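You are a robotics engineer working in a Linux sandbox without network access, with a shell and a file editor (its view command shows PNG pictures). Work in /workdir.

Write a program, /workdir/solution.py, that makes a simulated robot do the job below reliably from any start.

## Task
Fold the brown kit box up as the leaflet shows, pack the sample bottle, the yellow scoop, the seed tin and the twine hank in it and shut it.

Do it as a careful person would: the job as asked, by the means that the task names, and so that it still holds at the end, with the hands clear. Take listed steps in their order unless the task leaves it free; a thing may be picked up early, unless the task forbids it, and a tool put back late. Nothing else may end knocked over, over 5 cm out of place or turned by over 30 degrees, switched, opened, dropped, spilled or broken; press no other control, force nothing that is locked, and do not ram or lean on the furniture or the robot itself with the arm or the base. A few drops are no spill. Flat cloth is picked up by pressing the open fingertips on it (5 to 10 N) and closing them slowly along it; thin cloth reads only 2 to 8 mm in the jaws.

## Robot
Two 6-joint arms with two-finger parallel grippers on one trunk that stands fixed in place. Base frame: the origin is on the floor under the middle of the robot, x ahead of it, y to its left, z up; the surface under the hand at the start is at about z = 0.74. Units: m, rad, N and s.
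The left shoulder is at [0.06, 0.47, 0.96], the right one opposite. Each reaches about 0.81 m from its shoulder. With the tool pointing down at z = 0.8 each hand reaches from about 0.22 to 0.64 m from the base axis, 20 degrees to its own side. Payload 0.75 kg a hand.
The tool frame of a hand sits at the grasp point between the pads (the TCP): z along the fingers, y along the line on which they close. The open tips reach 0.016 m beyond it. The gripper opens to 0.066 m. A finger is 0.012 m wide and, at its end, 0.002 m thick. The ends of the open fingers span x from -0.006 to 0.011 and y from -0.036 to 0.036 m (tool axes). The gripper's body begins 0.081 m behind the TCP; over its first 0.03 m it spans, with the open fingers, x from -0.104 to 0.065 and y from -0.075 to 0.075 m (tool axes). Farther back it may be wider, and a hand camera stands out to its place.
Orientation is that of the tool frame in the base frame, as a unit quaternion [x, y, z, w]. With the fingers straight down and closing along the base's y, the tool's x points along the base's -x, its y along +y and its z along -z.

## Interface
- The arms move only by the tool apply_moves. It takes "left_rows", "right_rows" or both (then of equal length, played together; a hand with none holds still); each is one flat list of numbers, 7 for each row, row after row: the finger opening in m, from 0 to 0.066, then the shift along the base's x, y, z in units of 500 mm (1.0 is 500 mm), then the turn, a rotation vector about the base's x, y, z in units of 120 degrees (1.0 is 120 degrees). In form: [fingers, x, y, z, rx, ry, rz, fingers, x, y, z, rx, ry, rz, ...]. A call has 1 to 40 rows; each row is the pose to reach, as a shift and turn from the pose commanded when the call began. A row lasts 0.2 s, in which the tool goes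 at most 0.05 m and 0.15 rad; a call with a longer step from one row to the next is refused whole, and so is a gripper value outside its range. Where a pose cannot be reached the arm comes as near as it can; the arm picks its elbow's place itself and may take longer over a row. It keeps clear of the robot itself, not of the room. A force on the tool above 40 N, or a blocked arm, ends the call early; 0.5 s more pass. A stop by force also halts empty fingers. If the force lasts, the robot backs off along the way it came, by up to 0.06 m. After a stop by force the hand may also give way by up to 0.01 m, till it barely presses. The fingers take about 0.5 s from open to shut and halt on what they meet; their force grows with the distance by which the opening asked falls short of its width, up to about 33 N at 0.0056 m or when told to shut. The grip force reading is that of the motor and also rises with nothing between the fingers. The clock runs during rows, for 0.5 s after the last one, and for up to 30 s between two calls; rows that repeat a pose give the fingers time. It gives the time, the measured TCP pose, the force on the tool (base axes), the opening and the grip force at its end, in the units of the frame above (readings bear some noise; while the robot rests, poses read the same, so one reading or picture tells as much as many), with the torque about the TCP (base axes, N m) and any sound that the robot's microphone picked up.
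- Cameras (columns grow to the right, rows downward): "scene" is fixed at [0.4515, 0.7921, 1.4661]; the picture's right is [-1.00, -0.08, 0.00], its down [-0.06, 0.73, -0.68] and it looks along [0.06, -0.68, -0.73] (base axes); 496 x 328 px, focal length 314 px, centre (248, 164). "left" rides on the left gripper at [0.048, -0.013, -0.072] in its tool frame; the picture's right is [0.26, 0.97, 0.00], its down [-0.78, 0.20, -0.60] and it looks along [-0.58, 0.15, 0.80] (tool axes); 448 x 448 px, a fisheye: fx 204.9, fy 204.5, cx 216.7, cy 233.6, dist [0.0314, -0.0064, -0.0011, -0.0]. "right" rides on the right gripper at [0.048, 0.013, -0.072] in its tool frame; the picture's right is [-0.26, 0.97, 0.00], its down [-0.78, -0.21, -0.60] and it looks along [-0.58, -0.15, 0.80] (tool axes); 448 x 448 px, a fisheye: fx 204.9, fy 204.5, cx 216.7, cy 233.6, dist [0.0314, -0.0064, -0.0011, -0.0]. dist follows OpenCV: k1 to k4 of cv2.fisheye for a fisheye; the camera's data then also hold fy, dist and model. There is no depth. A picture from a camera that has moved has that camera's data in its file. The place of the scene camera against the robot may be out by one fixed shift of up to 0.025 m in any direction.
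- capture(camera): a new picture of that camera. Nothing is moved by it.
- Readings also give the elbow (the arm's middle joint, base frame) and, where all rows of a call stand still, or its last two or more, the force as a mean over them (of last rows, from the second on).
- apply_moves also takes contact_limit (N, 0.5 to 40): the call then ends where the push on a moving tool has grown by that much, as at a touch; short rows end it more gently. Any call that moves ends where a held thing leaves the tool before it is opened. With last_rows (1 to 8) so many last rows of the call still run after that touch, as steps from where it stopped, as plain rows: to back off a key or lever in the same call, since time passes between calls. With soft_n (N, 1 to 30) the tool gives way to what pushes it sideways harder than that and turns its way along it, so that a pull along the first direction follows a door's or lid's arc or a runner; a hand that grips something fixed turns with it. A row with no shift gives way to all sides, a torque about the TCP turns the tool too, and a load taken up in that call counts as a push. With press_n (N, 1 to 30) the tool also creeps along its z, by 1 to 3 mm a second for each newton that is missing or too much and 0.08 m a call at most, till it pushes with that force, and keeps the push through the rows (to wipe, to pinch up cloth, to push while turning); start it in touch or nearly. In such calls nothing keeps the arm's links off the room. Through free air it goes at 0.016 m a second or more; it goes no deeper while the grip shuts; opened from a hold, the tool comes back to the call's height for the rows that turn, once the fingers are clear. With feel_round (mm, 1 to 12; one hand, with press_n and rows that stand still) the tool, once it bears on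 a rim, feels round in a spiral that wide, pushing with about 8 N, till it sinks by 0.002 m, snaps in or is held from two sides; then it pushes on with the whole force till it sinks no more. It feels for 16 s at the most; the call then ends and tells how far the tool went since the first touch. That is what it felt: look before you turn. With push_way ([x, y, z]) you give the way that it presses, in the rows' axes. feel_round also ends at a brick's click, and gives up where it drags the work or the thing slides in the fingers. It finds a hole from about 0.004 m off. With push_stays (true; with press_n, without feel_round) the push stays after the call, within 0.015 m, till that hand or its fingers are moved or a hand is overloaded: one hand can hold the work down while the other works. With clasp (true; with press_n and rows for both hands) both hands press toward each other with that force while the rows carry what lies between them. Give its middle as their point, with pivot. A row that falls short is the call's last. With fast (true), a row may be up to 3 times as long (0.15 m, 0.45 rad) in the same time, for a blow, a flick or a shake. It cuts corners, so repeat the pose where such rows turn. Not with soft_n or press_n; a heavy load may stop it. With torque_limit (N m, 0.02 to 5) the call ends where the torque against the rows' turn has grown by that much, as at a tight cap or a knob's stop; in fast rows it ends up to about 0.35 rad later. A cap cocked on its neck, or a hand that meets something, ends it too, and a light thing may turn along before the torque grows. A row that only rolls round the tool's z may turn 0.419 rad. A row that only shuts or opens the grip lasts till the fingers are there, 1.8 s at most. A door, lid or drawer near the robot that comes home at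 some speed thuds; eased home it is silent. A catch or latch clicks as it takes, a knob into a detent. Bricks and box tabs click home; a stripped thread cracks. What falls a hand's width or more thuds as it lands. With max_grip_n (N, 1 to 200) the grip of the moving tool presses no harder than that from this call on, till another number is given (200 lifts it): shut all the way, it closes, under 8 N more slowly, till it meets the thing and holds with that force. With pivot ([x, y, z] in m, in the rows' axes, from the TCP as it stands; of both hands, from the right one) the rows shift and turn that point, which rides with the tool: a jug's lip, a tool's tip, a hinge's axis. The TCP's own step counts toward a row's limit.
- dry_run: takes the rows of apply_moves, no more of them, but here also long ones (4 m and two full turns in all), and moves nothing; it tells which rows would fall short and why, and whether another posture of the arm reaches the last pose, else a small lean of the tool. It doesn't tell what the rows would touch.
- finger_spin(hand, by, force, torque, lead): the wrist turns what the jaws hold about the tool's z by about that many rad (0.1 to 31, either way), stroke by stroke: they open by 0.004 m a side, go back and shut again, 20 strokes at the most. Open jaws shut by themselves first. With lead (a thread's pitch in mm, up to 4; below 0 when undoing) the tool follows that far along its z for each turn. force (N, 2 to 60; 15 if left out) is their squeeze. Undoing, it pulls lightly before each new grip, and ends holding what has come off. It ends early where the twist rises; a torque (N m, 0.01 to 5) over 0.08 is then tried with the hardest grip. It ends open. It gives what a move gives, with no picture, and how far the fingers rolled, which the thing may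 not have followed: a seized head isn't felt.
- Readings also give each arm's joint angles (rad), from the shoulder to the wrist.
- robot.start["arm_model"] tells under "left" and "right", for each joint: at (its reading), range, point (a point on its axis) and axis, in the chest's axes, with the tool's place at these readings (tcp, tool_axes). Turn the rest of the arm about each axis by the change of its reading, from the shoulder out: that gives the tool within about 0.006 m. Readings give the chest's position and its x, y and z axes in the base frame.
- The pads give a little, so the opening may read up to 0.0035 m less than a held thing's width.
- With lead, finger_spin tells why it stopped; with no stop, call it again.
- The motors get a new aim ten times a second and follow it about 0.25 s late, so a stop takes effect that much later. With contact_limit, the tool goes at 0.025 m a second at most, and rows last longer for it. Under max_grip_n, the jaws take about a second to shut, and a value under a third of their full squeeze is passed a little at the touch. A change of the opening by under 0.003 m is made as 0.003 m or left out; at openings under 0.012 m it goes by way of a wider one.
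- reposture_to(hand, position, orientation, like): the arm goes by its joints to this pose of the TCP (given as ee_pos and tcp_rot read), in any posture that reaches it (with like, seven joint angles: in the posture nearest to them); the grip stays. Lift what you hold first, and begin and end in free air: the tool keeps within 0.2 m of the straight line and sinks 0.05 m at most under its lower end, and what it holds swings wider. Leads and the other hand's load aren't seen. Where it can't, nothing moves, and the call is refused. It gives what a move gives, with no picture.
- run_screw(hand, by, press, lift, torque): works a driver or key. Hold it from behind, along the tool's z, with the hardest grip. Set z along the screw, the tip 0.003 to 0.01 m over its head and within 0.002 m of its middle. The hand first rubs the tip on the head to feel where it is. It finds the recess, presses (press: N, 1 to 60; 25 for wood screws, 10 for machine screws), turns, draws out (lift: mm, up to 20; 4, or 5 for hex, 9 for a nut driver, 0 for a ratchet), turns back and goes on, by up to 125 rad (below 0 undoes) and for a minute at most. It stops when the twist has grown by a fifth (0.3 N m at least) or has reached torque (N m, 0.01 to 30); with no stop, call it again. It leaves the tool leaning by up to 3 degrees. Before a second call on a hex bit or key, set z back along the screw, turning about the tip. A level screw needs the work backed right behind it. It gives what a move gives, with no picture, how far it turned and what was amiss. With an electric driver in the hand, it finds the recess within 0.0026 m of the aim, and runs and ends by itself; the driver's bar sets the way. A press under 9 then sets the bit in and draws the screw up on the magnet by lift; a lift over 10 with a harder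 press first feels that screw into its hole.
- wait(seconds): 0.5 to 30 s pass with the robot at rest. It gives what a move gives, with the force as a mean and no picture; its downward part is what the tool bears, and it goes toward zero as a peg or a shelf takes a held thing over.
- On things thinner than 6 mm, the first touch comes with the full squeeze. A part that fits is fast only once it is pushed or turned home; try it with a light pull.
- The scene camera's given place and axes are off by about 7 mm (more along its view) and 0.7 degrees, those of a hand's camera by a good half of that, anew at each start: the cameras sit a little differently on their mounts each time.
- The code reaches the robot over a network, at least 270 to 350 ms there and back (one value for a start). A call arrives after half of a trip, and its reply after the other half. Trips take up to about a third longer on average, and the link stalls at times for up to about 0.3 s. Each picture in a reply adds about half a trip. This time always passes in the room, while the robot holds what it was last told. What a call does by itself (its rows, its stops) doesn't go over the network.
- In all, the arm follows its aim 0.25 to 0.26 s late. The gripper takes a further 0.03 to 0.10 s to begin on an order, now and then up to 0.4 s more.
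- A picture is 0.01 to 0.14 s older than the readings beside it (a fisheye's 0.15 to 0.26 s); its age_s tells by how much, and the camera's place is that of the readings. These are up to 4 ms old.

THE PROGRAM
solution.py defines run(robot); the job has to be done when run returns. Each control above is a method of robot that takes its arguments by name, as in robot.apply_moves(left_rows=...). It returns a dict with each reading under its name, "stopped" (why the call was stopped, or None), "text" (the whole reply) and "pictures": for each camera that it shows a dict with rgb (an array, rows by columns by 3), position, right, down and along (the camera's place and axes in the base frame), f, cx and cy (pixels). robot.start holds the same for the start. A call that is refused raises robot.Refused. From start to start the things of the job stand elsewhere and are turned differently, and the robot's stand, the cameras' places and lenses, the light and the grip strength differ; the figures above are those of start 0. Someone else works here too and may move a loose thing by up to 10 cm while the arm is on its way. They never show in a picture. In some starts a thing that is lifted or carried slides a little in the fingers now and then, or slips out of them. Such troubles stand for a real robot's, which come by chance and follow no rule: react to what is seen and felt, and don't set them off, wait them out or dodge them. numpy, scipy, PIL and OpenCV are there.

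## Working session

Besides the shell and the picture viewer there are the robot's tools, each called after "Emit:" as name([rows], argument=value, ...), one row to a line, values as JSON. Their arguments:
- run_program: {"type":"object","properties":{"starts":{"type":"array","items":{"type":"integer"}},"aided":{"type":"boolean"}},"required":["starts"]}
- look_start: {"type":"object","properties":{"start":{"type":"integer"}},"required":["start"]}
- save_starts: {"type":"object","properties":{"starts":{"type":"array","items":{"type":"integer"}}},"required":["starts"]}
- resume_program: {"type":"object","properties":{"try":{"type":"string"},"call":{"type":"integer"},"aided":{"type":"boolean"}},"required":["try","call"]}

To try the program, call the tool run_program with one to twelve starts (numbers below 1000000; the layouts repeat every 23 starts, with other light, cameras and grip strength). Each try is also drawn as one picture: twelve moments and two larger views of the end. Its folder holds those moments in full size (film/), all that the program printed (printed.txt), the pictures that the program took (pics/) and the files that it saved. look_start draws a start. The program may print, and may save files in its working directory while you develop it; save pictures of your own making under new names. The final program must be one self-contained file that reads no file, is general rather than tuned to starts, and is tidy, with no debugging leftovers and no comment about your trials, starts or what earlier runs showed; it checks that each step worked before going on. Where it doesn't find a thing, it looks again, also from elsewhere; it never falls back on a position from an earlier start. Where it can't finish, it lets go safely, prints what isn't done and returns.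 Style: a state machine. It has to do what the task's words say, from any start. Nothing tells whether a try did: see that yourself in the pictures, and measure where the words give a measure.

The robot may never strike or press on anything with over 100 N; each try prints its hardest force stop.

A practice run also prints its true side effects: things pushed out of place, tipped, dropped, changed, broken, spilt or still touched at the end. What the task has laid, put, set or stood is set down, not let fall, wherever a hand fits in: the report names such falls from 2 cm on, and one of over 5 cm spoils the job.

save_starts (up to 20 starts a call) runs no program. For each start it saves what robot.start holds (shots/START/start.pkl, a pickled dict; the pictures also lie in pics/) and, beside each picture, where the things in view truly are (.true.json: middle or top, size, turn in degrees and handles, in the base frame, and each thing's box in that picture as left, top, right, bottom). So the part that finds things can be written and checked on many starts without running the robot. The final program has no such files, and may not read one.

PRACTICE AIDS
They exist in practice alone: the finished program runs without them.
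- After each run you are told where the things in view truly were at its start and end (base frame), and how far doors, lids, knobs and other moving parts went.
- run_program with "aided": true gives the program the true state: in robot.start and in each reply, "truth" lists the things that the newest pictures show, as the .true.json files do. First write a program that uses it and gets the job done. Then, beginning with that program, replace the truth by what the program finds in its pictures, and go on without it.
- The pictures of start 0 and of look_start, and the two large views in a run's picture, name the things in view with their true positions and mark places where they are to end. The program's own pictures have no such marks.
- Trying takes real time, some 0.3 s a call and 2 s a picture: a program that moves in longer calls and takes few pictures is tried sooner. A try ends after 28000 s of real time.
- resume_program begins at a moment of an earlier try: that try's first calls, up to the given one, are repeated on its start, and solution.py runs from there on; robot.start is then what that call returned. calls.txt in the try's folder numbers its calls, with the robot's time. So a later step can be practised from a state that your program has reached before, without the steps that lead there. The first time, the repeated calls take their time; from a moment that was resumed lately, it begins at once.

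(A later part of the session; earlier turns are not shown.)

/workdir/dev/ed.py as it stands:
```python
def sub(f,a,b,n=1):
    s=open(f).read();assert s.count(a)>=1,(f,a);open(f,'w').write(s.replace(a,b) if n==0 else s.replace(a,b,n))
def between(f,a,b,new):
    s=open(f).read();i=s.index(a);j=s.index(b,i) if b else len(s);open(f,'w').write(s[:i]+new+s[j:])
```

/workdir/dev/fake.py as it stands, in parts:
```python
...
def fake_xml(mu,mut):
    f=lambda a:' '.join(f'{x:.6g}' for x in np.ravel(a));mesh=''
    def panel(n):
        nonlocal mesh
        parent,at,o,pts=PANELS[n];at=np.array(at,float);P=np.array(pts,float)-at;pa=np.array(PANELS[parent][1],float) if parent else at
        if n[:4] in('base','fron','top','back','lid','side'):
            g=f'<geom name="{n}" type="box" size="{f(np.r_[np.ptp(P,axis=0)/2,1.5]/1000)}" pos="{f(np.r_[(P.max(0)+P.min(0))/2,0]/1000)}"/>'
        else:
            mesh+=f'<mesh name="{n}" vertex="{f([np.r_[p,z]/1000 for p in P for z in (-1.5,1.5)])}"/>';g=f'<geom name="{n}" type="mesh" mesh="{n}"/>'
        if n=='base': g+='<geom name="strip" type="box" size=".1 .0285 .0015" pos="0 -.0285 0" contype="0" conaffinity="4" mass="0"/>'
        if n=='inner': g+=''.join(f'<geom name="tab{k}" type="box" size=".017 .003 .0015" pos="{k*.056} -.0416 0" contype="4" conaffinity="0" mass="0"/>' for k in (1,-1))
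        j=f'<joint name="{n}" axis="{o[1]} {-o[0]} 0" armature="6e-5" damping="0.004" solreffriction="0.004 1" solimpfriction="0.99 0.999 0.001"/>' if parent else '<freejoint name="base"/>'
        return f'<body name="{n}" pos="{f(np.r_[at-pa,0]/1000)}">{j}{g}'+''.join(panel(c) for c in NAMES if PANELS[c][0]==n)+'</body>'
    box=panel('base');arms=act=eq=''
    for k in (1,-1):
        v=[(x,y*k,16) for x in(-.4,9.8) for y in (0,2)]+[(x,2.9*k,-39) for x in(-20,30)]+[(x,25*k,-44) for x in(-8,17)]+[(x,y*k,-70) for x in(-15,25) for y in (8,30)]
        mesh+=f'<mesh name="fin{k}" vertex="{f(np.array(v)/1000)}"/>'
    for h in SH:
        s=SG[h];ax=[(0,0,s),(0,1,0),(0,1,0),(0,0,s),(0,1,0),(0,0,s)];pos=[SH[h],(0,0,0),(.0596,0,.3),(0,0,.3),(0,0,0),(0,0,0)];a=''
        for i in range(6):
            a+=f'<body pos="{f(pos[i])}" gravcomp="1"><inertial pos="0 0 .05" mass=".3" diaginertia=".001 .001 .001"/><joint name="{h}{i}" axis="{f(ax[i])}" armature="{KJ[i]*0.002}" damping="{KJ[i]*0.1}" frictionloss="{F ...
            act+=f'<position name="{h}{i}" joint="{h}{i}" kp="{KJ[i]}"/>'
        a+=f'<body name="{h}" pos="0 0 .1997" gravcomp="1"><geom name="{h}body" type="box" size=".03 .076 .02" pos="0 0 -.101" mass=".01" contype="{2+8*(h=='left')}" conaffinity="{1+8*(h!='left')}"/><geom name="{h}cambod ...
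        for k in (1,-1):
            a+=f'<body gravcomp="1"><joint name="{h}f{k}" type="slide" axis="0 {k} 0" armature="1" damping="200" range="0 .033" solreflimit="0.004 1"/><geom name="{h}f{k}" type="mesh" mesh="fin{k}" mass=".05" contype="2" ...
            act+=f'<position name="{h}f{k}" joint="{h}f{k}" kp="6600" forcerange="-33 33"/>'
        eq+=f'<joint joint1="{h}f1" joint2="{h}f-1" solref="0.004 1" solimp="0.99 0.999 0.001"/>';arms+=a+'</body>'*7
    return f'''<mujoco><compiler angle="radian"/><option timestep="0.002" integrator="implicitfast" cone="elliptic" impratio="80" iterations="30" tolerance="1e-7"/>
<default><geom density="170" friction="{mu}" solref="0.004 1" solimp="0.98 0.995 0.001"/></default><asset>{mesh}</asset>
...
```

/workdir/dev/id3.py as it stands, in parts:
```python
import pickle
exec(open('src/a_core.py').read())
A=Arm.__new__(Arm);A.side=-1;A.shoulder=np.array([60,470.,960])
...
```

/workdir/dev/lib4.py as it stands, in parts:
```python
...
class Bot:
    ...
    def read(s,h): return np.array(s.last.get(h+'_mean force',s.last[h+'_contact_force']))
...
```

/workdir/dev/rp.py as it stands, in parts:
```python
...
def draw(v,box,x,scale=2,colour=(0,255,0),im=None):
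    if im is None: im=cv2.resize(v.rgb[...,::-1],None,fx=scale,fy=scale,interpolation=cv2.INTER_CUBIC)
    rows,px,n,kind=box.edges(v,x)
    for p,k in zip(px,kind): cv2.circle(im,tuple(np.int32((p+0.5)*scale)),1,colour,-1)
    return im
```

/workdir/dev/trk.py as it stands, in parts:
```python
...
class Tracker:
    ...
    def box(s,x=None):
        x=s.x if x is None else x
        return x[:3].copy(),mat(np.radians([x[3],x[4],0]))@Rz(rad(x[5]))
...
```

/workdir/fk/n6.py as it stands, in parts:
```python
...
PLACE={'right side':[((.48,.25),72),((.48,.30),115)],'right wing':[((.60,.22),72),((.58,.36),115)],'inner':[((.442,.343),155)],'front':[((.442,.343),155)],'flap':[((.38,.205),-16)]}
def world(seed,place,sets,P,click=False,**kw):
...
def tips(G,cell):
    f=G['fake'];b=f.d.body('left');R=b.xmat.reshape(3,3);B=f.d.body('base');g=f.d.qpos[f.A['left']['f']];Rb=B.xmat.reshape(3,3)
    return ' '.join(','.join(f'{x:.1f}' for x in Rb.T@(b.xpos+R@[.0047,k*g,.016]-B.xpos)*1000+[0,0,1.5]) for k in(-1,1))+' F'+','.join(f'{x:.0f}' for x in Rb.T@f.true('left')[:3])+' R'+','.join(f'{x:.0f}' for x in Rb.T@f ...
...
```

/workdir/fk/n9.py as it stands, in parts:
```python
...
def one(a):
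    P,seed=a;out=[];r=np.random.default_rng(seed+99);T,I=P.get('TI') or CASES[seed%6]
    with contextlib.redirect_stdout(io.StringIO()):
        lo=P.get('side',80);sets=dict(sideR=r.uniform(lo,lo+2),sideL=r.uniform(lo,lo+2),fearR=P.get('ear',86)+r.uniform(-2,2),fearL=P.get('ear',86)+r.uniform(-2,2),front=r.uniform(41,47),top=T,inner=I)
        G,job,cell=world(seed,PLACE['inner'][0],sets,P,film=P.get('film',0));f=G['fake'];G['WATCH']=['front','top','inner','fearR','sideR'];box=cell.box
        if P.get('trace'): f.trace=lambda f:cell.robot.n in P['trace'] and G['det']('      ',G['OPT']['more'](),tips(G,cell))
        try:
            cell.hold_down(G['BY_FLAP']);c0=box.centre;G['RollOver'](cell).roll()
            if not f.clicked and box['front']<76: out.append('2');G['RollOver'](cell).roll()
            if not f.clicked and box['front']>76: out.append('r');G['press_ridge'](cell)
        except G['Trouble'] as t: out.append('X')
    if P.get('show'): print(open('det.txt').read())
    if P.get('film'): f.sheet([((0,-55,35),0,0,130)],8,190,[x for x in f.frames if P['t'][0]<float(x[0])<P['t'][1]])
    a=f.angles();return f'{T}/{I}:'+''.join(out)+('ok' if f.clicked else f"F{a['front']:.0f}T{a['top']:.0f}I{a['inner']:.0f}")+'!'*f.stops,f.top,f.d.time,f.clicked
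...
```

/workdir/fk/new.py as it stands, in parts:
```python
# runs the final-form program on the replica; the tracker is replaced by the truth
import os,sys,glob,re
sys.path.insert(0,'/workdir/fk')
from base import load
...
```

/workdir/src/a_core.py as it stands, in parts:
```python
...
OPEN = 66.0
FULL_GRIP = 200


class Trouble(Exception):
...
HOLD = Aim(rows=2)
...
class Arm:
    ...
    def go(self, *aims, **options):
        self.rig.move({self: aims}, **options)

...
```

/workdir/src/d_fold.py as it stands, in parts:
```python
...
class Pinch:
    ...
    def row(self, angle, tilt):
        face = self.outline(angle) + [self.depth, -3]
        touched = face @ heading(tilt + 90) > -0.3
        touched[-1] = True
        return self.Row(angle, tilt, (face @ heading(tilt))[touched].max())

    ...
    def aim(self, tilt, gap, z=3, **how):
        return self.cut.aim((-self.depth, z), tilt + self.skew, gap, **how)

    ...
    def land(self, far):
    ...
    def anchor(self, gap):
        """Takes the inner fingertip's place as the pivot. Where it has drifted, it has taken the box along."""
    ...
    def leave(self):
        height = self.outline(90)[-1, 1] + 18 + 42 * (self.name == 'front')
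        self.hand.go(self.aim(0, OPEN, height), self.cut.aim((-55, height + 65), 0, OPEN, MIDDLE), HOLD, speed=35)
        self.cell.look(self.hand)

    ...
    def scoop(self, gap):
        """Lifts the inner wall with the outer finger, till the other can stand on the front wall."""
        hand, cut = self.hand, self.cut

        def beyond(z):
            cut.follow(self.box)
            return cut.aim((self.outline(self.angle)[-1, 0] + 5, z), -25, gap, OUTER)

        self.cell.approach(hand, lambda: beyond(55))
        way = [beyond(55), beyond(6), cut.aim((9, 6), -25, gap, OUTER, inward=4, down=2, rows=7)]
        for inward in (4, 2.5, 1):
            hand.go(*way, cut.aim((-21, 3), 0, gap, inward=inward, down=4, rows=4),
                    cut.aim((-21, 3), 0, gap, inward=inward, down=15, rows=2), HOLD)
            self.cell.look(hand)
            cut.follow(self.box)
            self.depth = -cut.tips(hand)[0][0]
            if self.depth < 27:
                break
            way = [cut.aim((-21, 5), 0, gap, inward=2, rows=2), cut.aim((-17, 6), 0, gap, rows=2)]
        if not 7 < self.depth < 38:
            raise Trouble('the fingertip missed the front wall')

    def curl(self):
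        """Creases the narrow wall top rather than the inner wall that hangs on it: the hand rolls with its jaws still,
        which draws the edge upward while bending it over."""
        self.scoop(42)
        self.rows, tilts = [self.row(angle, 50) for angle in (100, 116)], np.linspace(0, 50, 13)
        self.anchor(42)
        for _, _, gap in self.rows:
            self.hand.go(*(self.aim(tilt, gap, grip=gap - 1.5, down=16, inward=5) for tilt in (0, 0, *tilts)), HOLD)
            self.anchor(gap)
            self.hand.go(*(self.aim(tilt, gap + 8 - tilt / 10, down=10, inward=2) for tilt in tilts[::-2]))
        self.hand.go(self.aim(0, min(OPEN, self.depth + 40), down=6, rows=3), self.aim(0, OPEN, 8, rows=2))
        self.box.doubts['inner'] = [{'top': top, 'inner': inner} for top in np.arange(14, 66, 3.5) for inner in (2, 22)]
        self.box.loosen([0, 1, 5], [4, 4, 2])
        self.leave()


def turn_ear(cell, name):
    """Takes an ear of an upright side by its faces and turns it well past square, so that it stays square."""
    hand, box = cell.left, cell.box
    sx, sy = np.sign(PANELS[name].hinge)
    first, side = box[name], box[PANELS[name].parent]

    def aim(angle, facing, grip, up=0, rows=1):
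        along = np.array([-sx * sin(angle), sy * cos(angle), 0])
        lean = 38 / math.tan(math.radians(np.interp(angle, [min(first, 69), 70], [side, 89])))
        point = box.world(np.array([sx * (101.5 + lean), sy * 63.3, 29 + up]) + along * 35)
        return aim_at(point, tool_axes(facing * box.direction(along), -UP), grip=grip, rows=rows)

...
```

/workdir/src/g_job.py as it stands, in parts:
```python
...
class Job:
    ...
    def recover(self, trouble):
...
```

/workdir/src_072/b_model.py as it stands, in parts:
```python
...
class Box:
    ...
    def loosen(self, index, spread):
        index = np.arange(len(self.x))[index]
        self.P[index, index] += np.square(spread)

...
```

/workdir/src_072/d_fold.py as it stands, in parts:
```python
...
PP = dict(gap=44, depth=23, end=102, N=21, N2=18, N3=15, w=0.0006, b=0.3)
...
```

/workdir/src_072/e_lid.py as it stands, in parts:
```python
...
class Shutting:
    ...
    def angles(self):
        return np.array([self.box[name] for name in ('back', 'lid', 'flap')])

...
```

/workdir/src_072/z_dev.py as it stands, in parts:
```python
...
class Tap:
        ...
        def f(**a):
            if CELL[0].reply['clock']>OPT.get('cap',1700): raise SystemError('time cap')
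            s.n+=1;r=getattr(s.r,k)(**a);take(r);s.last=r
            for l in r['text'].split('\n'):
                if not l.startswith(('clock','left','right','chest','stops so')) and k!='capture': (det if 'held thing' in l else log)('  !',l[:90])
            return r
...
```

```bash
cd /workdir && cp -r src src_074 && python - <<'E'
import sys;sys.path.insert(0,'dev')
from ed import *
between('src/d_fold.py',"    def curl(self):","def turn_ear",'''    def curl(self):
        """Creases the narrow wall top rather than the inner wall that hangs on it: the hand rolls with its jaws still,
        which draws that wall upward while bending it over. The second time they squeeze, and so draw much harder."""
        hand = self.hand
        self.scoop(PP.get('g0',42))
        self.rows = [self.row(PP.get('a1',100), 50)]
        self.anchor(PP.get('g0',42))
        for gap, tight, end, inward, squeeze in ((self.rows[0].gap, 1.5, 50, 5, FULL_GRIP), (self.depth + PP.get('n',5), PP.get('tight',8), PP.get('end',25), PP.get('inw',12), PP.get('sq',15)))[PP.get('skip',0):]:
            tilts = np.linspace(0, end, 13)
            hand.go(self.aim(0, gap, grip=gap, down=PP.get('down',16), inward=5, rows=3), self.aim(0, gap, grip=gap - tight, down=PP.get('down',16), inward=inward, rows=2),
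                    *(self.aim(tilt, gap, grip=gap - tight, down=PP.get('down',16), inward=inward) for tilt in tilts), HOLD, grip_n=squeeze)
            gap = hand.gap
            self.anchor(gap)
            hand.go(*(self.aim(tilt, gap + 8 - tilt / end * 5, down=10, inward=2) for tilt in tilts[::-2]), grip_n=FULL_GRIP)
        hand.go(self.aim(0, min(OPEN, self.depth + 40), down=6, rows=5), self.aim(0, OPEN, 8, rows=2))
        self.box.doubts['inner'] = [{'top': top, 'inner': inner} for top in np.arange(21, 66, 3.5) for inner in (2, 20, 38)]
        self.box.loosen([0, 1, 5], [4, 4, 2])
        self.leave()


''')
sub('src/a_core.py',"FULL_GRIP = 200\n","FULL_GRIP = 200\nPP = {}\n")
E
grep -n -A3 "^def turn_ear" src/d_fold.py | head; cat dev/ed.py
cat > fk/n10.py <<'E'
# the whole front from flat, with T/I strength ratios
from n6 import *
RAT=[0.8,1.0,1.15,1.25,1.35,1.45]
def one(a):
    P,seed=a;out=[];r=np.random.default_rng(seed+99);rat=P.get('rat') or RAT[seed%6]
    with contextlib.redirect_stdout(io.StringIO()):
        lo=P.get('side',86);sets=dict(sideR=r.uniform(lo,lo+4),sideL=r.uniform(lo,lo+4),fearR=86+r.uniform(-2,2),fearL=86+r.uniform(-2,2))
        G,job,cell=world(seed,PLACE['inner'][0],sets,P,k=dict(top=rat**.5,inner=rat**-.5,front=r.uniform(.85,1.15)),M=r.uniform(1.15,1.55));f=G['fake'];G['WATCH']=['front','top','inner'];box=cell.box
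        if P.get('trace'): f.trace=lambda f:cell.robot.n in P['trace'] and G['det']('      ',G['OPT']['more'](),tips(G,cell))
        state=job.raise_front
        for _ in range(12):
            if state==job.turn_back_ears or P.get('upto') and job.tries['curl']: break
            t=f.d.time
            try: state=state()
            except G['Trouble'] as e: out.append('X');job.recover(e)
            a=f.angles()
            if f.d.time>t: out.append('ok' if f.clicked else (f"F{a['front']:.0f}" if a['front']>3 else '')+f"T{a['top']:.0f}I{a['inner']:.0f}")
    if P.get('show'): print(open('det.txt').read())
    return f'{rat}:'+'>'.join(out)+'!'*f.stops,f.top,f.d.time,f.clicked
def study(sets,seeds=range(6)):
    with Pool(2) as pool:
        for P in sets:
            r=pool.map(one,[(P,s) for s in seeds],1)
            print(sum(x[3] for x in r),' '.join(x[0] for x in r),f'F{np.mean([x[1] for x in r]):.0f} t{np.mean([x[2] for x in r]):.0f}',P,flush=True)
if __name__=='__main__': exec(sys.argv[1])
E
cd fk && time python n10.py "study([dict(upto=1),dict(upto=1,g0=48,a1=88),dict(upto=1,skip=1)])"
```

```text
350:def turn_ear(cell, name):
351-    """Takes an ear of an upright side by its faces and turns it well past square, so that it stays square."""
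352-    hand, box = cell.left, cell.box
353-    sx, sy = np.sign(PANELS[name].hinge)
def sub(f,a,b,n=1):
    s=open(f).read();assert s.count(a)>=1,(f,a);open(f,'w').write(s.replace(a,b) if n==0 else s.replace(a,b,n))
def between(f,a,b,new):
    s=open(f).read();i=s.index(a);j=s.index(b,i) if b else len(s);open(f,'w').write(s[:i]+new+s[j:])
0 0.8:T24I-0>T56I0 1.0:T24I0>T53I0 1.15:T-0I22>T9I47 1.25:T-0I24>T0I51 1.35:T-0I24>T0I40 1.45:T-0I24>T0I55 F31 t65 {'upto': 1}
0 0.8:T24I-0>T58I0 1.0:T24I0>T52I0 1.15:T-0I22>T0I24 1.25:T-0I24>T0I26 1.35:T-0I24>T-0I22 1.45:T-0I24>T0I24 F33 t66 {'upto': 1, 'g0': 48, 'a1': 88}
0 0.8:T24I-0>T57I0 1.0:T24I0>T53I0 1.15:T-0I22>T21I36 1.25:T-0I24>T18I41 1.35:T-0I24>T21I39 1.45:T-0I24>T2I51 F31 t57 {'upto': 1, 'skip': 1}
real	0m34.362s
user	1m6.865s
sys	0m0.203s
```

```bash
cd /workdir/fk && python n10.py "study([dict(upto=1,skip=1,show=1)],[4])" | grep -A30 "scoop" | cut -c1-170 | head -14; python n10.py "study([dict(upto=1,skip=1,show=1,trace=[30])],[4])" | grep "^      " | cut -c1-170 | head -24
```

```text
   c26 scoop l 2,-118,71 2,-156,54 e3 F15/3 g42.0/42/0 f0 t-0 i24 
 # scoop 442,343,155 t0 flap-Rf1:11 flap-Rf-1:10
   c28 scoop l -1,-84,4.3 -2,-128,3.9 e4 F17/15 g43.3/42/4 f4 t10 i58 front-Lf-1:20 inner-Lf1:5 
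 # scoop 442,343,155 t0 F=4 T=10 I=58 front-Lf-1:20 inner-Lf1:5 flap-Rf1:11 flap-Rf-1:10
   c30 curl l -5,-86,9 -5,-112,23 e6 F24/19 g29.9/22/15 f10 t46 i60 front-Lf-1:19 inner-Lf1:24 
   c31 curl l -1,-85,3.4 -1,-124,4.3 e7 F16/8 g39.1/38/1 f0 t27 i51 front-Lf-1:4 inner-Lf1:2 
   c32 curl l -6,-86,15 -6,-152,17 e1 F8/-8 g65.2/66/0 f-0 t22 i39 
   c33 leave l -6,-23,138 -6,-88,138 e1 F8/-8 g65.2/66/0 f-0 t21 i39 
 # leave 442,343,155 t0 F=-0 T=21 I=39 flap-Rf1:11 flap-Rf-1:10
curl inner c25 t36+17 T=21 I=39 

       f2 t10 i67 front-Lf-1:17 inner-Lf1:5  -1.5,-83.2,3.5 -0.9,-122.1,2.7 F-0,-5,14 R-14,-10,11
       f2 t10 i74 front-Lf-1:17 inner-Lf1:5  -1.5,-83.2,3.4 -1.0,-118.1,3.1 F-0,-6,14 R-14,-11,8
       f3 t9 i75 front-Lf-1:22 inner-Lf1:36  -1.5,-83.4,3.6 -1.0,-117.3,3.7 F-4,-29,14 R-16,-14,8
       f3 t10 i75 front-Lf-1:14 inner-Lf1:6  -1.5,-83.8,3.7 -1.0,-117.2,3.9 F4,4,13 R0,-9,7
       f3 t10 i75 front-Lf-1:20 inner-Lf1:49  -1.5,-84.4,3.7 -1.0,-117.2,4.0 F-5,-44,14 R5,-11,9
       f3 t10 i75 front-Lf-1:14 inner-Lf1:9  -1.5,-84.8,3.7 -1.0,-117.2,3.9 F4,1,15 R9,-10,12
       f3 t10 i75 front-Lf-1:17 inner-Lf1:6  -1.5,-84.8,4.0 -1.0,-117.1,4.8 F1,0,14 R-14,-21,11
       f5 t11 i75 front-Lf-1:26 inner-Lf1:54  -1.5,-84.7,4.5 -1.0,-116.9,6.6 F-1,-48,19 R-13,-20,10
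       f7 t12 i75 front-Lf-1:21 inner-Lf1:8  -1.5,-84.7,5.0 -1.0,-116.8,8.2 F2,4,17 R-13,-19,11
       f8 t14 i73 front-Lf-1:24 inner-Lf1:46  -1.5,-84.6,5.3 -1.0,-116.6,9.6 F-0,-38,19 R-13,-19,11
       f9 t16 i73 front-Lf-1:19 inner-Lf1:6  -1.5,-84.6,5.6 -1.0,-116.4,11.2 F1,1,14 R-14,-19,10
       f9 t19 i71 front-Lf-1:17 inner-Lf1:6  -1.5,-84.6,5.8 -1.0,-116.0,12.5 F1,1,13 R-13,-18,11
       f9 t25 i68 front-Lf-1:22 inner-Lf1:7  -1.5,-84.6,5.8 -1.0,-115.7,13.5 F3,4,17 R-14,-18,11
       f8 t30 i66 front-Lf-1:28 inner-Lf1:32  -1.5,-84.7,5.6 -1.0,-115.1,14.4 F0,-20,21 R-2,-15,22
       f8 t34 i63 front-Lf-1:25 inner-Lf1:24  -1.5,-84.7,5.7 -1.0,-114.6,15.5 F1,-12,20 R-2,-15,23
       f9 t38 i61 front-Lf-1:27 inner-Lf1:24  -1.5,-84.6,6.0 -1.0,-113.9,16.8 F1,-12,20 R-2,-15,24
       f11 t39 i60 front-Lf-1:30 inner-Lf1:26  -1.5,-84.5,6.5 -1.0,-113.3,18.3 F1,-13,21 R-1,-14,25
       f11 t44 i60 front-Lf-1:28 inner-Lf1:25  -1.5,-84.5,6.8 -1.0,-112.3,19.3 F1,-13,21 R-2,-14,25
       f11 t46 i60 front-Lf-1:23 inner-Lf1:24  -1.5,-84.6,6.8 -1.0,-111.8,19.5 F1,-12,17 R-1,-13,21
       f11 t46 i60 front-Lf-1:21 inner-Lf1:24  -1.5,-84.6,6.8 -1.0,-111.8,19.5 F0,-12,16 R-2,-14,20
```

```bash
cd /workdir && python - <<'E'
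import sys;sys.path.insert(0,'dev')
from ed import *
between('src/d_fold.py',"    def curl(self):","def turn_ear",'''    def draw(self, gap, grip, end, inward, squeeze):
        """Rolls the hand there and back with its jaws still, which draws the inner wall upward while bending it over."""
        hand, tilts = self.hand, np.linspace(0, end, 13)
        hand.go(self.aim(0, gap, down=16, inward=5, rows=1 + int(abs(hand.gap - gap) / 7)),
                *(self.aim(tilt, gap, grip=grip, down=PP.get('down',16), inward=inward) for tilt in (0, *tilts)), HOLD, grip_n=squeeze)
        self.rows = [self.Row(0, end, gap := hand.gap)]
        self.anchor(gap)
        hand.go(*(self.aim(tilt, gap + 8 - tilt / end * 5, down=10, inward=2) for tilt in tilts[::-2]),
                self.aim(0, min(OPEN, self.depth + 40), down=6, rows=4), self.aim(0, OPEN, 8, rows=2), grip_n=FULL_GRIP)
        self.box.doubts['inner'] = [{'top': top, 'inner': inner} for inner in (2, 20, 38) for top in np.arange(38 - inner, 66, 3.5)]
        self.box.loosen([0, 1, 5], [4, 4, 2])

    def curl(self):
        """Creases the narrow wall top rather than the inner wall that hangs on it. Where its crease is the stiffer
        one, that takes a squeeze close to it."""
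        self.scoop(42)
        self.anchor(42)
        wide = self.row(PP.get('a1',100), 50).gap
        self.draw(wide, wide - 1.5, 50, 5, FULL_GRIP)
        self.land(PP.get('d',12))
        self.draw(self.depth + PP.get('n',6), self.depth - 4, PP.get('end',30), PP.get('inw',12), PP.get('sq',15))
        self.leave()


''')
E
cd fk && time python n10.py "study([dict(upto=1),dict(upto=1,end=38),dict(upto=1,d=16),dict(upto=1,d=9),dict(upto=1,sq=20),dict(upto=1,sq=20,inw=8)])"
```

```text
0 0.8:T24I-0>T61I0 1.0:T24I0>T59I0 1.15:T-0I22>X>T0I25>T5I53!! 1.25:T-0I24>T13I48 1.35:T-0I24>T1I59 1.45:T-0I24>T0I59 F34 t74 {'upto': 1}multiprocessing.pool.RemoteTraceback: 
"""
Traceback (most recent call last):
  File "/workdir/fk/n10.py", line 14, in one
    try: state=state()
               ~~~~~^^
  File "/workdir/src/g_job.py", line 63, in raise_front
    Pinch(self.cell, 'inner').fold_up()
    ~~~~~~~~~~~~~~~~~~~~~~~~~~~~~~~~~^^
  File "/workdir/src/z_dev.py", line 58, in _w
    try: return f(*a,**k)
                ~^^^^^^^^
  File "/workdir/src/d_fold.py", line 266, in fold_up
    done = self.lift()
  File "/workdir/src/d_fold.py", line 217, in lift
    end = self.fold.end[first > self.FLAT]
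          ~~~~~~~~~~~~~^^^^^^^^^^^^^^^^^^^
TypeError: 'int' object is not subscriptable
"""

The above exception was the direct cause of the following exception:

Traceback (most recent call last):
  File "/workdir/fk/n10.py", line 25, in <module>
    if __name__=='__main__': exec(sys.argv[1])
                             ~~~~^^^^^^^^^^^^^
  File "<string>", line 1, in <module>
  File "/workdir/fk/n10.py", line 23, in study
    r=pool.map(one,[(P,s) for s in seeds],1)
TypeError: 'int' object is not subscriptable

real	0m18.921s
user	0m35.996s
sys	0m0.129s
```

```bash
cd /workdir && sed -i "s/PP.get('end',30)/PP.get('e2',30)/" src/d_fold.py; grep -n "cap" dev/fake.py | cut -c1-330; cd fk;  python n10.py "study([dict(upto=1,show=1)],[4])" | grep -A30 "scoop" | cut -c1-170 | head -14; python n10.py "study([dict(upto=1,show=1,trace=[34])],[4])" | grep "^      " | cut -c1-170 | head -24
```

```text
37:        s.m=m=mujoco.MjModel.from_xml_string(fake_xml(mu,mut));s.d=d=mujoco.MjData(m);s.rng=np.random.default_rng(seed);s.gs=grip;s.own={};s.shown=shown;s.top=0;s.cap=200;s.film=film;s.frames=[];s.next=0
78:                F=min(s.gs,A.get('cap',200));s.m.actuator_forcerange[A['a']+6:A['a']+8]=[-F,33]
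99:    def capture(s,camera): s.run(0.2);return s.reply()
109:                if max_grip_n: A['cap']=max_grip_n
151:    B.cap(h,str(tag));T=B.trk;b=B.T['brown kit box'];T.x[:3]=b['centre'][0]*1000,b['centre'][1]*1000,740;T.x[5]=b['yaw']
   c26 scoop l 2,-118,71 2,-156,54 e3 F15/3 g42.0/42/0 f0 t-0 i24 
 # scoop 442,343,155 t0 flap-Rf1:11 flap-Rf-1:10
   c28 scoop l -1,-84,4.3 -2,-128,3.9 e4 F17/15 g43.3/42/4 f4 t10 i58 front-Lf-1:20 inner-Lf1:5 
 # scoop 442,343,155 t0 F=4 T=10 I=58 front-Lf-1:20 inner-Lf1:5 flap-Rf1:11 flap-Rf-1:10
   c30 draw l -9,-83,8 -8,-111,44 e8 F22/20 g45.3/45/0 f0 t8 i95 front-Lf-1:13 inner-Lf1:5 
   c31 draw l -10,-82,15 -10,-147,16 e2 F8/-7 g65.1/66/0 f-1 t-1 i23 inner-Lf1:1 
   c32 land l -0,-98,2.9 -0,-163,3.4 e0 F22/22 g65.3/66/0 f0 t0 i27 front-Lf-1:18 
 # land 442,343,155 t0 F=0 T=0 I=27 front-Lf-1:18 flap-Rf1:10 flap-Rf-1:10
   c34 draw l -4,-107,7 -4,-115,12 e7 F27/16 g9.1/8/5 f0 t9 i108 front-Lf-1:6 inner-Lf1:7 
   c35 draw l -5,-108,13 -5,-174,14 e1 F8/-8 g66.0/66/0 f-0 t1 i59 
   c36 leave l -5,-31,136 -5,-97,136 e1 F16/-4 g66.0/66/0 f-0 t1 i59 
 # leave 441,343,155 t0 I=58 flap-Rf1:11 flap-Rf-1:10
curl inner c25 t36+28 I=58 

       f0 t0 i27 front-Lf-1:16  -0.6,-96.7,2.9 0.4,-155.8,2.0 F1,-1,16 R-13,-7,12
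       f0 t0 i27 front-Lf-1:12 inner-Lf1:8  -0.6,-96.8,2.9 0.3,-151.3,2.5 F0,-2,16 R-13,-8,9
       f-0 t0 i29 front-Lf-1:8 inner-Lf1:12  -0.3,-103.1,3.0 0.2,-151.0,3.2 F-2,-8,13 R-15,-14,7
       f-0 t0 i30 front-Lf-1:3 inner-Lf1:16  -0.0,-109.5,3.1 0.2,-150.7,3.8 F-4,-14,11 R-17,-20,4
       f0 t0 i31 inner-Lf1:20  0.1,-115.9,3.6 0.2,-150.4,4.6 F-5,-20,10 R-19,-26,3
       f-0 t0 i36 inner-Lf1:23  0.0,-120.3,6.3 0.1,-148.8,7.4 F-3,-23,13 R-17,-29,6
       f-0 t0 i41 inner-Lf1:25  -0.1,-122.7,9.0 0.1,-146.8,10.1 F-1,-25,17 R-15,-31,10
       f-0 t0 i47 inner-Lf1:23 inner-Lf-1:6  -0.3,-121.7,9.4 -0.2,-144.3,10.4 F3,-21,21 R-8,-32,16
       f0 t10 i79 front-Lf-1:17 inner-Lf1:6  -0.3,-107.4,2.9 -0.2,-117.5,3.1 F5,-6,21 R1,-14,14
       f0 t11 i79 front-Lf-1:18 inner-Lf1:29  -0.3,-107.3,3.0 -0.2,-117.5,3.4 F-4,-32,11 R-16,-24,9
       f0 t11 i80 front-Lf-1:24 inner-Lf1:27  -0.3,-107.3,3.1 -0.2,-117.5,3.9 F-5,-26,7 R-15,-24,6
       f0 t12 i83 front-Lf-1:18 inner-Lf1:6  -0.3,-107.4,3.1 -0.2,-117.4,4.4 F-0,-7,15 R-16,-23,6
       f0 t12 i85 front-Lf-1:22 inner-Lf1:28  -0.3,-107.3,3.2 -0.1,-117.3,4.9 F-5,-27,7 R-17,-23,5
       f0 t12 i87 front-Lf-1:16 inner-Lf1:7  -0.3,-107.4,3.3 -0.1,-117.1,5.4 F-2,-6,15 R-16,-23,5
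       f0 t13 i89 front-Lf-1:18 inner-Lf1:8  -0.3,-107.3,3.4 -0.1,-116.9,5.9 F1,-4,18 R-15,-22,10
       f0 t12 i92 front-Lf-1:19 inner-Lf1:25  -0.3,-107.3,3.5 -0.1,-116.7,6.4 F-6,-26,9 R-5,-20,17
       f0 t12 i94 front-Lf-1:18 inner-Lf1:24  -0.2,-107.3,3.6 -0.1,-116.4,6.8 F-6,-25,9 R-6,-20,16
       f0 t12 i97 front-Lf-1:18 inner-Lf1:27  -0.2,-107.3,3.7 -0.1,-116.1,7.2 F-6,-32,10 R-7,-20,16
       f0 t12 i100 front-Lf-1:13 inner-Lf1:7  -0.2,-107.2,3.7 -0.1,-115.8,7.6 F-3,-7,13 R-7,-21,15
       f0 t11 i103 front-Lf-1:14 inner-Lf1:21  -0.2,-107.2,3.8 -0.1,-115.4,8.0 F-7,-23,10 R-8,-21,15
       f0 t11 i106 front-Lf-1:11 inner-Lf1:6  -0.2,-107.2,3.9 -0.1,-115.0,8.3 F-5,-10,10 R-8,-21,15
       f0 t10 i108 front-Lf-1:7 inner-Lf1:20  -0.2,-107.1,4.0 -0.0,-114.8,8.5 F-6,-26,9 R-8,-21,13
       f0 t10 i108 front-Lf-1:7 inner-Lf1:20  -0.1,-107.0,4.0 -0.0,-114.7,8.5 F-8,-23,14 R-7,-21,14
```

```bash
cd /workdir && python - <<'E'
import sys;sys.path.insert(0,'dev')
from ed import *
between('src/d_fold.py',"    def draw(self, gap","def turn_ear",'''    def curl(self):
        """Creases the narrow wall top rather than the inner wall that hangs on it: the outer fingertip squeezes that
        wall close to its crease, and the hand rolls, which draws it upward while bending it over."""
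        hand, tilts = self.hand, np.linspace(PP.get('t0',0), PP.get('e2',40), 13)
        self.scoop(42)
        gap = self.depth + PP.get('n',6)
        self.rows = [self.Row(90, 0, gap)]
        self.anchor(42)
        hand.go(self.aim(tilts[0], gap + 4, down=16, inward=5, rows=4),
                *(self.aim(tilt, gap, grip=gap - PP.get('tight',9), down=PP.get('down',16), inward=PP.get('inw',12)) for tilt in (tilts[0], *tilts)), HOLD, grip_n=PP.get('sq',15))
        gap = hand.gap
        self.anchor(gap)
        hand.go(*(self.aim(tilt, gap + 8 - tilt / 8, down=10, inward=2) for tilt in tilts[::-2]),
                self.aim(0, min(OPEN, self.depth + 40), down=6, rows=5), self.aim(0, OPEN, 8, rows=2), grip_n=FULL_GRIP)
        self.box.doubts['inner'] = [{'top': top, 'inner': inner} for inner in (2, 20, 38) for top in np.arange(38 - inner, 70, 3.5)]
        self.box.loosen([0, 1, 5], [4, 4, 2])
        self.leave()


''')
sub('src/d_fold.py',"""            hand.go(*way, cut.aim((-21, 3), 0, gap, inward=inward, down=4, rows=4),
                    cut.aim((-21, 3), 0, gap, inward=inward, down=15, rows=2), HOLD)""","""            D = PP.get('d', 21)
            hand.go(*way, cut.aim((-D, 3), 0, gap, inward=inward, down=4, rows=4),
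                    cut.aim((-D, 3), 0, gap, inward=inward, down=15, rows=2), HOLD)""")
sub('src/d_fold.py',"if self.depth < 27:","if self.depth < D + 6:")
sub('src/d_fold.py',"way = [cut.aim((-21, 5), 0, gap, inward=2, rows=2), cut.aim((-17, 6), 0, gap, rows=2)]","way = [cut.aim((-D, 5), 0, gap, inward=2, rows=2), cut.aim((4 - D, 6), 0, gap, rows=2)]")
sub('dev/fake.py','iterations="30" tolerance="1e-7"/>','iterations="30" tolerance="1e-7"><flag multiccd="{"enable" if os.environ.get("CCD") else "disable"}"/></option>')
s=open('dev/fake.py').read();open('dev/fake.py','w').write('import os\n'+s)
E
cd fk; python -c "import mujoco;print(mujoco.__version__)"; for c in "" 1; do CCD=$c python n10.py "study([dict(upto=1),dict(upto=1,d=15),dict(upto=1,d=15,t0=-6),dict(upto=1,d=15,sq=20,down=19)])"; done
```

```text
3.10.0
0 0.8:T24I-0>T63I0 1.0:T23I0>T61I0 1.15:T-0I22>T27I36 1.25:T-0I24>T24I40 1.35:T-0I24>T31I39 1.45:T-0I24>T15I49 F30 t58 {'upto': 1}
0 0.8:T24I-0>T63I0 1.0:T23I0>T61I0 1.15:T-0I22>T1I64 1.25:T-0I24>T26I40 1.35:T-0I24>T25I41 1.45:T-0I24>T8I56 F30 t59 {'upto': 1, 'd': 15}
0 0.8:T24I-0>T64I0 1.0:T23I0>T62I0 1.15:T-0I22>T2I63 1.25:T-0I24>T30I37 1.35:T-0I24>T30I38 1.45:T-0I24>T20I43 F30 t59 {'upto': 1, 'd': 15, 't0': -6}
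0 0.8:T24I-0>T62I0 1.0:T23I0>T61I0 1.15:T-0I22>T0I65 1.25:T-0I24>T25I40 1.35:T-0I24>T28I41 1.45:T-0I24>T13I51 F30 t59 {'upto': 1, 'd': 15, 'sq': 20, 'down': 19}
0 0.8:T24I-0>T63I0 1.0:T24I0>T62I0 1.15:T-0I22>T28I36 1.25:T-0I24>T25I40 1.35:T-0I24>T31I39 1.45:T-0I24>T9I57 F31 t58 {'upto': 1}
0 0.8:T24I-0>T63I0 1.0:T24I0>T62I0 1.15:T-0I22>T0I65 1.25:T-0I24>T26I40 1.35:T-0I24>T24I41 1.45:T-0I24>T3I61 F31 t59 {'upto': 1, 'd': 15}
0 0.8:T24I-0>T64I0 1.0:T24I0>T62I0 1.15:T-0I22>T2I64 1.25:T-0I24>T30I37 1.35:T-0I24>T29I38 1.45:T-0I24>T16I48 F31 t59 {'upto': 1, 'd': 15, 't0': -6}
0 0.8:T24I-0>T62I0 1.0:T24I0>T61I0 1.15:T-0I22>T0I65 1.25:T-0I24>T27I40 1.35:T-0I24>T29I41 1.45:T-0I24>T19I45 F31 t59 {'upto': 1, 'd': 15, 'sq': 20, 'down': 19}
```

```bash
cd /workdir/fk;  python n10.py "study([dict(upto=1,show=1,d=15,trace=range(28,34))],[2])" | grep -v "^ #" | grep -A40 "scoop l.*front-L" | cut -c1-150 | awk 'NR%2==1' | head -13; python n10.py "study([dict(upto=1,show=1,trace=range(28,34))],[3])" | grep -v "^ #" | grep -A40 "scoop l.*front-L" | cut -c1-150 | awk 'NR%2==1' | head -13
```

```text
   c28 scoop l 0,-86,3.4 0,-130,2.6 e8 F17/17 g44.3/42/8 f5 t12 i50 front-Lf-1:23 inner-Lf1:6 
       f9 t9 i45 inner-Lf1:6  0.2,-89.2,6.8 -0.3,-132.5,6.4 F-2,-6,1 R-11,-5,-3
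       f5 t5 i34 front-Lf-1:2 inner-Lf1:2  -0.3,-101.3,6.3 -0.6,-143.9,5.7 F1,-1,0 R1,-1,-7
       f6 t5 i35 front-Lf-1:2 inner-Lf1:4  -0.3,-101.3,6.4 -0.6,-143.7,6.4 F-1,-5,1 R-4,-6,5
       f5 t5 i36 front-Lf-1:3 inner-Lf1:5  -0.3,-101.0,5.8 -0.7,-143.5,6.1 F-1,-7,3 R-4,-9,8
       f3 t6 i37 front-Lf-1:5 inner-Lf1:5  -0.3,-101.0,5.1 -0.6,-143.4,5.4 F-5,-8,5 R-7,-10,9
       f3 t6 i38 front-Lf-1:6 inner-Lf1:5  -0.3,-101.0,4.4 -0.6,-143.3,4.8 F-4,-8,5 R-7,-10,10
       f1 t7 i42 inner-Lf1:9  -0.1,-104.6,4.2 -0.5,-142.2,4.6 F-4,-9,3 R-8,-10,8
       f0 t7 i46 inner-Lf1:14  0.0,-113.0,4.1 -0.0,-139.9,4.7 F-3,-15,8 R-9,-17,10
       f0 t10 i76 inner-Lf1:8  0.6,-112.9,3.6 0.6,-119.6,3.7 F0,-8,5 R-11,-19,7
       f0 t12 i77 front-Lf-1:7 top-Lf-1:5 inner-Lf1:8  0.6,-109.8,3.2 0.6,-117.4,3.5 F1,-11,13 R-15,-22,9
       f0 t12 i84 front-Lf-1:12 inner-Lf1:9  0.6,-109.7,3.3 0.5,-117.3,4.5 F3,-10,15 R-13,-21,6
       f0 t12 i91 front-Lf-1:12 inner-Lf1:8  0.5,-109.7,3.5 0.5,-116.9,5.6 F3,-9,15 R-6,-18,14
   c28 scoop l 1,-90,2.7 1,-133,2.6 e2 F16/13 g42.8/42/3 f2 t10 i51 front-Lf-1:16 inner-Lf1:5 
       f0 t9 i58 front-Lf-1:8 inner-Lf1:9  0.2,-93.4,3.2 0.3,-131.0,3.5 F-1,-7,13 R-12,-12,7
       f0 t9 i68 front-Lf-1:9 inner-Lf1:8  0.1,-93.9,3.2 0.2,-124.7,3.3 F-1,-8,13 R-13,-13,7
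       f0 t10 i77 front-Lf-1:11 inner-Lf1:7  0.1,-95.5,3.2 0.1,-117.3,3.3 F4,-0,11 R3,-11,5
       f2 t19 i72 front-Lf-1:19 inner-Lf1:8  0.1,-95.8,4.0 0.2,-116.9,5.8 F1,3,15 R-11,-19,8
       f2 t28 i67 front-Lf-1:26 inner-Lf1:34  0.1,-95.8,4.4 0.2,-116.3,8.4 F-1,-25,14 R-12,-21,7
       f2 t36 i67 front-Lf-1:16 inner-Lf1:7  0.0,-95.8,4.5 0.2,-115.3,10.5 F0,-0,13 R-3,-20,17
       f2 t42 i66 front-Lf-1:20 inner-Lf1:26  0.0,-95.7,4.9 0.2,-113.9,12.8 F-4,-23,13 R-5,-22,16
       f2 t47 i68 front-Lf-1:15 inner-Lf1:24  0.1,-95.7,4.9 0.2,-112.2,14.3 F-6,-28,12 R-8,-24,16
       f1 t51 i72 front-Lf-1:11 inner-Lf1:7  0.1,-95.6,4.5 0.2,-110.2,15.1 F-6,-11,11 R1,-24,16
       f1 t51 i72 front-Lf-1:8 inner-Lf1:19  0.2,-95.3,4.6 0.3,-109.7,15.6 F-6,-26,10 R2,-25,14
       f0 t47 i74 front-Lf-1:9 inner-Lf1:5  0.4,-94.7,4.3 0.4,-111.4,17.0 F-2,-3,9 R1,-6,5
       f-0 t42 i73 front-Lf-1:4 inner-Lf1:5  0.5,-94.9,4.1 0.5,-113.5,15.7 F2,-1,9 R3,-0,2
```

```bash
cd /workdir && sed -i "s/hand.go(self.aim(tilts\[0\], gap + 4, down=16, inward=5, rows=4),/hand.go(self.aim(0, 42, down=PP.get('dc',21), inward=6), self.aim(tilts[0], gap + 4, down=PP.get('dc',21), inward=7, rows=4),/" src/d_fold.py; cd fk; python n10.py "study([dict(e2=50,down=19),dict(e2=50,down=19,sq=20,t0=-5)],range(12))"
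```

```text
5 0.8:T24I-0>T68I0>F42T67I0>ok 1.0:T23I0>T68I0>F41T67I0>F88T72I99>F88T74I95>F88T76I92>F46T67I51>ok 1.15:T-0I22>T31I37>F44T31I36>F48T34I65>F48T33I66>F48T33I66>F48T34I66>F48T34I66>F48T33I66>F48T34I66>F48T34I66 1.25:T-0I24>T33I40>F40T33I39>F47T31I68>F48T32I69>F48T32I69>F48T32I69>F48T32I69>F48T32I69>F48T31I69>F48T32I69 1.35:T-0I24>T31I41>F43T31I40>F47T29I71>F48T30I72>F48T30I72>F48T30I72>F48T29I72>F48T29I72>F48T29I72>F48T29I72 1.45:T-0I24>T22I48>F38T22I47>F48T21I75>F48T22I76>F48T22I76>F48T21I76>F48T22I76>F49T21I76>F49T22I77>F48T21I77 0.8:T23I0>T70I0>F42T68I0>F48T69I39>ok 1.0:T25I0>T68I0>F44T67I0>ok 1.15:T-0I23>T40I40>F42T40I38>F89T69I109>ok 1.25:T-0I23>F5T32I39>F42T31I38>F48T31I70>F48T31I70>F48T31I70>F47T31I70>F48T31I70>F47T31I70>F48T31I70>F47T31I70 1.35:T-0I23>T25I46>F41T25I45>F48T24I74>F49T24I74>F48T24I74>F48T24I74>F48T24I74>F48T24I74>F48T24I74>F48T24I75 1.45:T-0I23>T2I68>F40T2I68>F47T2I72>F47T2I72>F47T2I73>F48T2I74>F47T2I74>F48T2I74>F47T2I73>F47T2I73 F31 t209 {'e2': 50, 'down': 19}
3 0.8:T24I-0>T67I0>F42T66I0>ok 1.0:T23I0>T69I0>F41T67I0>F88T72I99>F88T74I95>F88T76I92>F87T77I84 1.15:T-0I22>T29I36>F44T29I36>F47T31I67>F47T31I68>F48T31I68>F48T31I68>F48T31I68>F48T31I68>F48T31I68>F48T31I68 1.25:T-0I24>T32I38>F40T32I37>F47T31I69>F48T31I69>F48T31I69>F48T31I69>F48T31I69>F48T31I69>F48T31I69>F48T31I69 1.35:T-0I24>T29I41>F43T29I40>F47T28I72>F48T28I73>F48T28I73>F48T28I73>F48T28I73>F48T28I73>F48T28I73>F48T28I73 1.45:T-0I24>T28I42>F39T28I41>F48T28I71>F47T27I73>F47T27I73>F47T28I73>F47T27I73>F47T27I73>F47T27I73>F47T27I73 0.8:T23I0>T70I0>F43T68I0>F48T68I40>ok 1.0:T25I0>T69I0>F44T67I0>ok 1.15:T-0I23>T40I37>F42T40I36>F48T38I63>F48T38I63>F48T38I63>F48T38I63>F48T38I63>F48T38I63>F48T38I63>F48T38I63 1.25:T-0I23>F5T30I39>F42T30I38>F47T29I70>F47T29I70>F47T30I70>F47T30I70>F47T30I70>F47T30I70>F47T30I70>F47T30I70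 1.35:T-0I23>T23I48>F44T23I46>F48T23I75>F48T23I75>F48T23I75>F48T23I75>F48T23I75>F48T22I75>F48T23I75>F48T23I75 1.45:T-0I23>T20I49>F42T20I48>F48T20I76>F48T20I76>F48T20I76>F48T20I76>F48T20I76>F48T20I76>F48T20I76>F48T20I76 F31 t210 {'e2': 50, 'down': 19, 'sq': 20, 't0': -5}
```

```bash
cd /workdir/fk; sed -i "s/G,job,cell=world(seed,PLACE\['inner'\]\[0\],sets,P,film=P.get('film',0))/rat=P.get('rat',1.03);G,job,cell=world(seed,PLACE['inner'][0],sets,P,film=P.get('film',0),k=dict(top=rat**.5,inner=rat**-.5))/" n9.py; python n9.py "study([dict(side=87,TI=(33,39),rat=1.25,show=1,trace=range(9,20))],[3])" | grep -v "^ #" | grep -A70 "sweep l" | cut -c1-175 | awk 'NR%2==1||/ c[0-9]/' | head -34
```

```text
   c9 sweep l 2,-100,104 2,-130,78 e2 F12/2 g40.0/40/0 f45 t33 i39 s87 f87 
       f45 t33 i39 s87 f87  -0.3,-105.6,90.3 -0.2,-136.1,64.4 F0,0,0 R8,7,4
   c11 sweep l -0,-102,61 -0,-131,34 e1 F5/3 g40.0/40/0 f45 t33 i39 s87 f87 
       f45 t33 i39 s87 f87  -0.7,-95.3,57.2 -0.6,-125.8,31.3 F0,0,0 R-12,-10,-6
       f53 t35 i41 s87 f87 inner-Lf-1:1  -0.7,-81.7,59.8 -0.6,-112.0,33.9 F-0,-1,0 R-12,-11,-6
       f63 t38 i44 s87 f87 inner-Lf-1:2  -0.4,-67.1,60.3 -0.2,-97.4,34.4 F-0,-2,1 R-12,-11,-5
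       f70 t43 i50 s87 f88 inner-Lf-1:2  -0.3,-51.9,58.3 -0.1,-82.2,32.3 F-0,-2,2 R-12,-11,-4
       f77 t44 i53 s87 f88 front-Lf1:4 inner-Lf-1:3  -0.3,-42.2,54.6 -0.1,-74.7,30.1 F1,-5,4 R-13,-14,-2
       f83 t48 i58 s87 f89 front-Lf1:5 inner-Lf-1:4  -0.3,-37.2,46.7 0.0,-71.5,30.3 F-1,-4,2 R-12,-11,-3
       f89 t50 i59 s87 f90 front-Lf1:2 inner-Lf-1:4  -0.3,-33.1,41.8 0.0,-68.7,30.4 F1,-3,5 R-9,-7,-0
   c12 sweep l 1,-29,42 0,-65,30 e5 F15/-1 g37.3/38/1 f89 t50 i59 s87 f90 front-Lf1:2 inner-Lf-1:3 
   c13 trim l 1,-30,42 0,-65,30 e5 F14/-2 g37.2/38/1 f88 t51 i59 s87 f90 front-Lf1:1 inner-Lf-1:4 
       f82 t56 i67 s87 f90 front-Lf1:2 inner-Lf-1:5  -0.5,-37.7,36.2 -0.1,-72.0,30.8 F0,-2,4 R-12,-7,-2
       f83 t57 i74 s88 f89 front-Lf1:5 inner-fearR:1 inner-Lf-1:6  -0.7,-39.0,31.8 -0.4,-71.5,30.0 F2,-1,7 R-10,-6,2
       f86 t61 i77 s88 f89 front-Lf1:6 inner-Lf-1:7  -0.8,-40.7,28.0 -0.6,-70.2,28.0 F2,-1,5 R-9,-4,0
   c14 sweep l 1,-40,27 0,-70,27 e1 F11/2 g29.4/29/5 f86 t61 i77 s88 f89 front-Lf1:6 inner-Lf-1:6 
   c15 trim l 1,-40,27 0,-70,27 e1 F11/3 g29.4/29/5 f86 t61 i77 s88 f89 front-Lf1:6 inner-Lf-1:6 
       f88 t65 i78 s88 f90 front-Lf1:3 inner-Lf-1:6  -1.6,-38.1,20.4 -1.4,-69.6,21.9 F1,-0,8 R-1,-1,12
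       f87 t57 i88 s88 f90 front-Lf1:9 inner-Lf-1:7  -1.8,-38.9,9.7 -1.7,-72.3,13.6 F-0,-2,7 R-3,-3,11
       f87 t58 i88 s88 f90 front-Lf1:8 inner-Lf-1:7  -1.8,-39.4,8.7 -1.7,-72.3,13.0 F-0,-1,3 R-3,-3,8
   c16 squeeze_home l -1,-42,7 -1,-74,12 e3 F10/9 g33.1/30/8 f87 t58 i88 s88 f90 front-Lf1:8 inner-Lf-1:6 
       f87 t49 i99 s88 f90 front-Lf1:18 inner-Lf-1:16  -1.8,-41.5,8.8 -1.7,-72.4,12.8 F-3,-3,1 R-3,-2,6
       f90 t54 i120 s88 f90 front-fearR:1 front-fearL:1 front-Lf1:10 inner-fearR:1 inner-Lf-1:7  -1.5,-55.5,4.7 -1.4,-69.1,5.9 F-3,-4,1 R7,-2,6
       f91 t55 i125 s89 f90 front-fearR:14 front-fearL:5 front-Lf1:26 inner-fearR:1 inner-fearL:17 inner-Lf-1:25 back-bearR:2 back-bearL:2  -1.5,-60.1,5.1 -1.4,-68.0,5.7 F-1,-
       f90 t61 i119 s89 f90 front-fearR:1 front-fearL:1 front-Lf1:25 inner-fearR:16 inner-fearL:16 inner-Lf-1:33  -1.4,-60.0,4.5 -1.4,-67.8,4.8 F-2,10,-0 R8,4,2
       f89 t64 i117 s89 f90 front-Lf1:23 inner-fearR:4 inner-fearL:4 inner-Lf-1:8  -1.4,-59.8,5.6 -1.4,-67.8,5.4 F-1,-15,-0 R9,8,2
       f90 t62 i118 s89 f90 front-fearR:1 front-fearL:1 front-Lf1:23 inner-fearR:16 inner-fearL:16 inner-Lf-1:35  -1.4,-59.8,6.2 -1.4,-67.8,5.9 F2,12,-0 R10,8,3
   c17 squeeze_home l 1,-59,8 1,-67,8 e2 F17/2 g8.1/0/27 f89 t64 i117 s89 f90 front-fearR:1 front-fearL:1 front-Lf1:24 inner-fearR:14 inner-fearL:14 inner-Lf-1:32 
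       f89 t64 i117 s89 f90 front-fearR:1 front-fearL:1 front-Lf1:25 inner-fearR:12 inner-fearL:12 inner-Lf-1:28  -1.4,-59.6,6.8 -1.4,-67.8,6.6 F-1,3,0 R-11,-0,-2
       f89 t64 i117 s89 f90 front-fearR:1 front-fearL:1 front-Lf1:27 inner-fearR:12 inner-fearL:12 inner-Lf-1:26  -1.4,-59.7,6.3 -1.4,-67.8,6.7 F-2,1,0 R-14,-2,-6
       f91 t61 i120 s89 f90 front-fearR:7 front-fearL:7 front-Lf1:18 top-fearR:2 top-fearL:2 inner-fearR:19 inner-fearL:19 inner-Lf-1:39  -1.4,-60.1,6.1 -1.4,-67.9,6.6 F3,23,5
   c18 squeeze_home l 1,-62,7 1,-70,8 e2 F7/1 g8.2/0/27 f91 t55 i126 s91 f90 front-fearR:7 front-fearL:7 front-Lf1:19 inner-fearR:20 inner-fearL:20 inner-Lf-1:40 
       f89 t55 i117 s91 f90 front-Lf1:2 inner-fearR:2 inner-fearL:2 inner-Lf-1:4  -1.4,-54.0,6.9 -1.4,-69.9,8.4 F0,3,3 R6,3,7
       f87 t53 i105 s91 f90 inner-fearR:2 inner-fearL:2 inner-Lf-1:3  -1.5,-46.2,6.2 -1.5,-76.6,8.9 F1,4,1 R11,5,5
```

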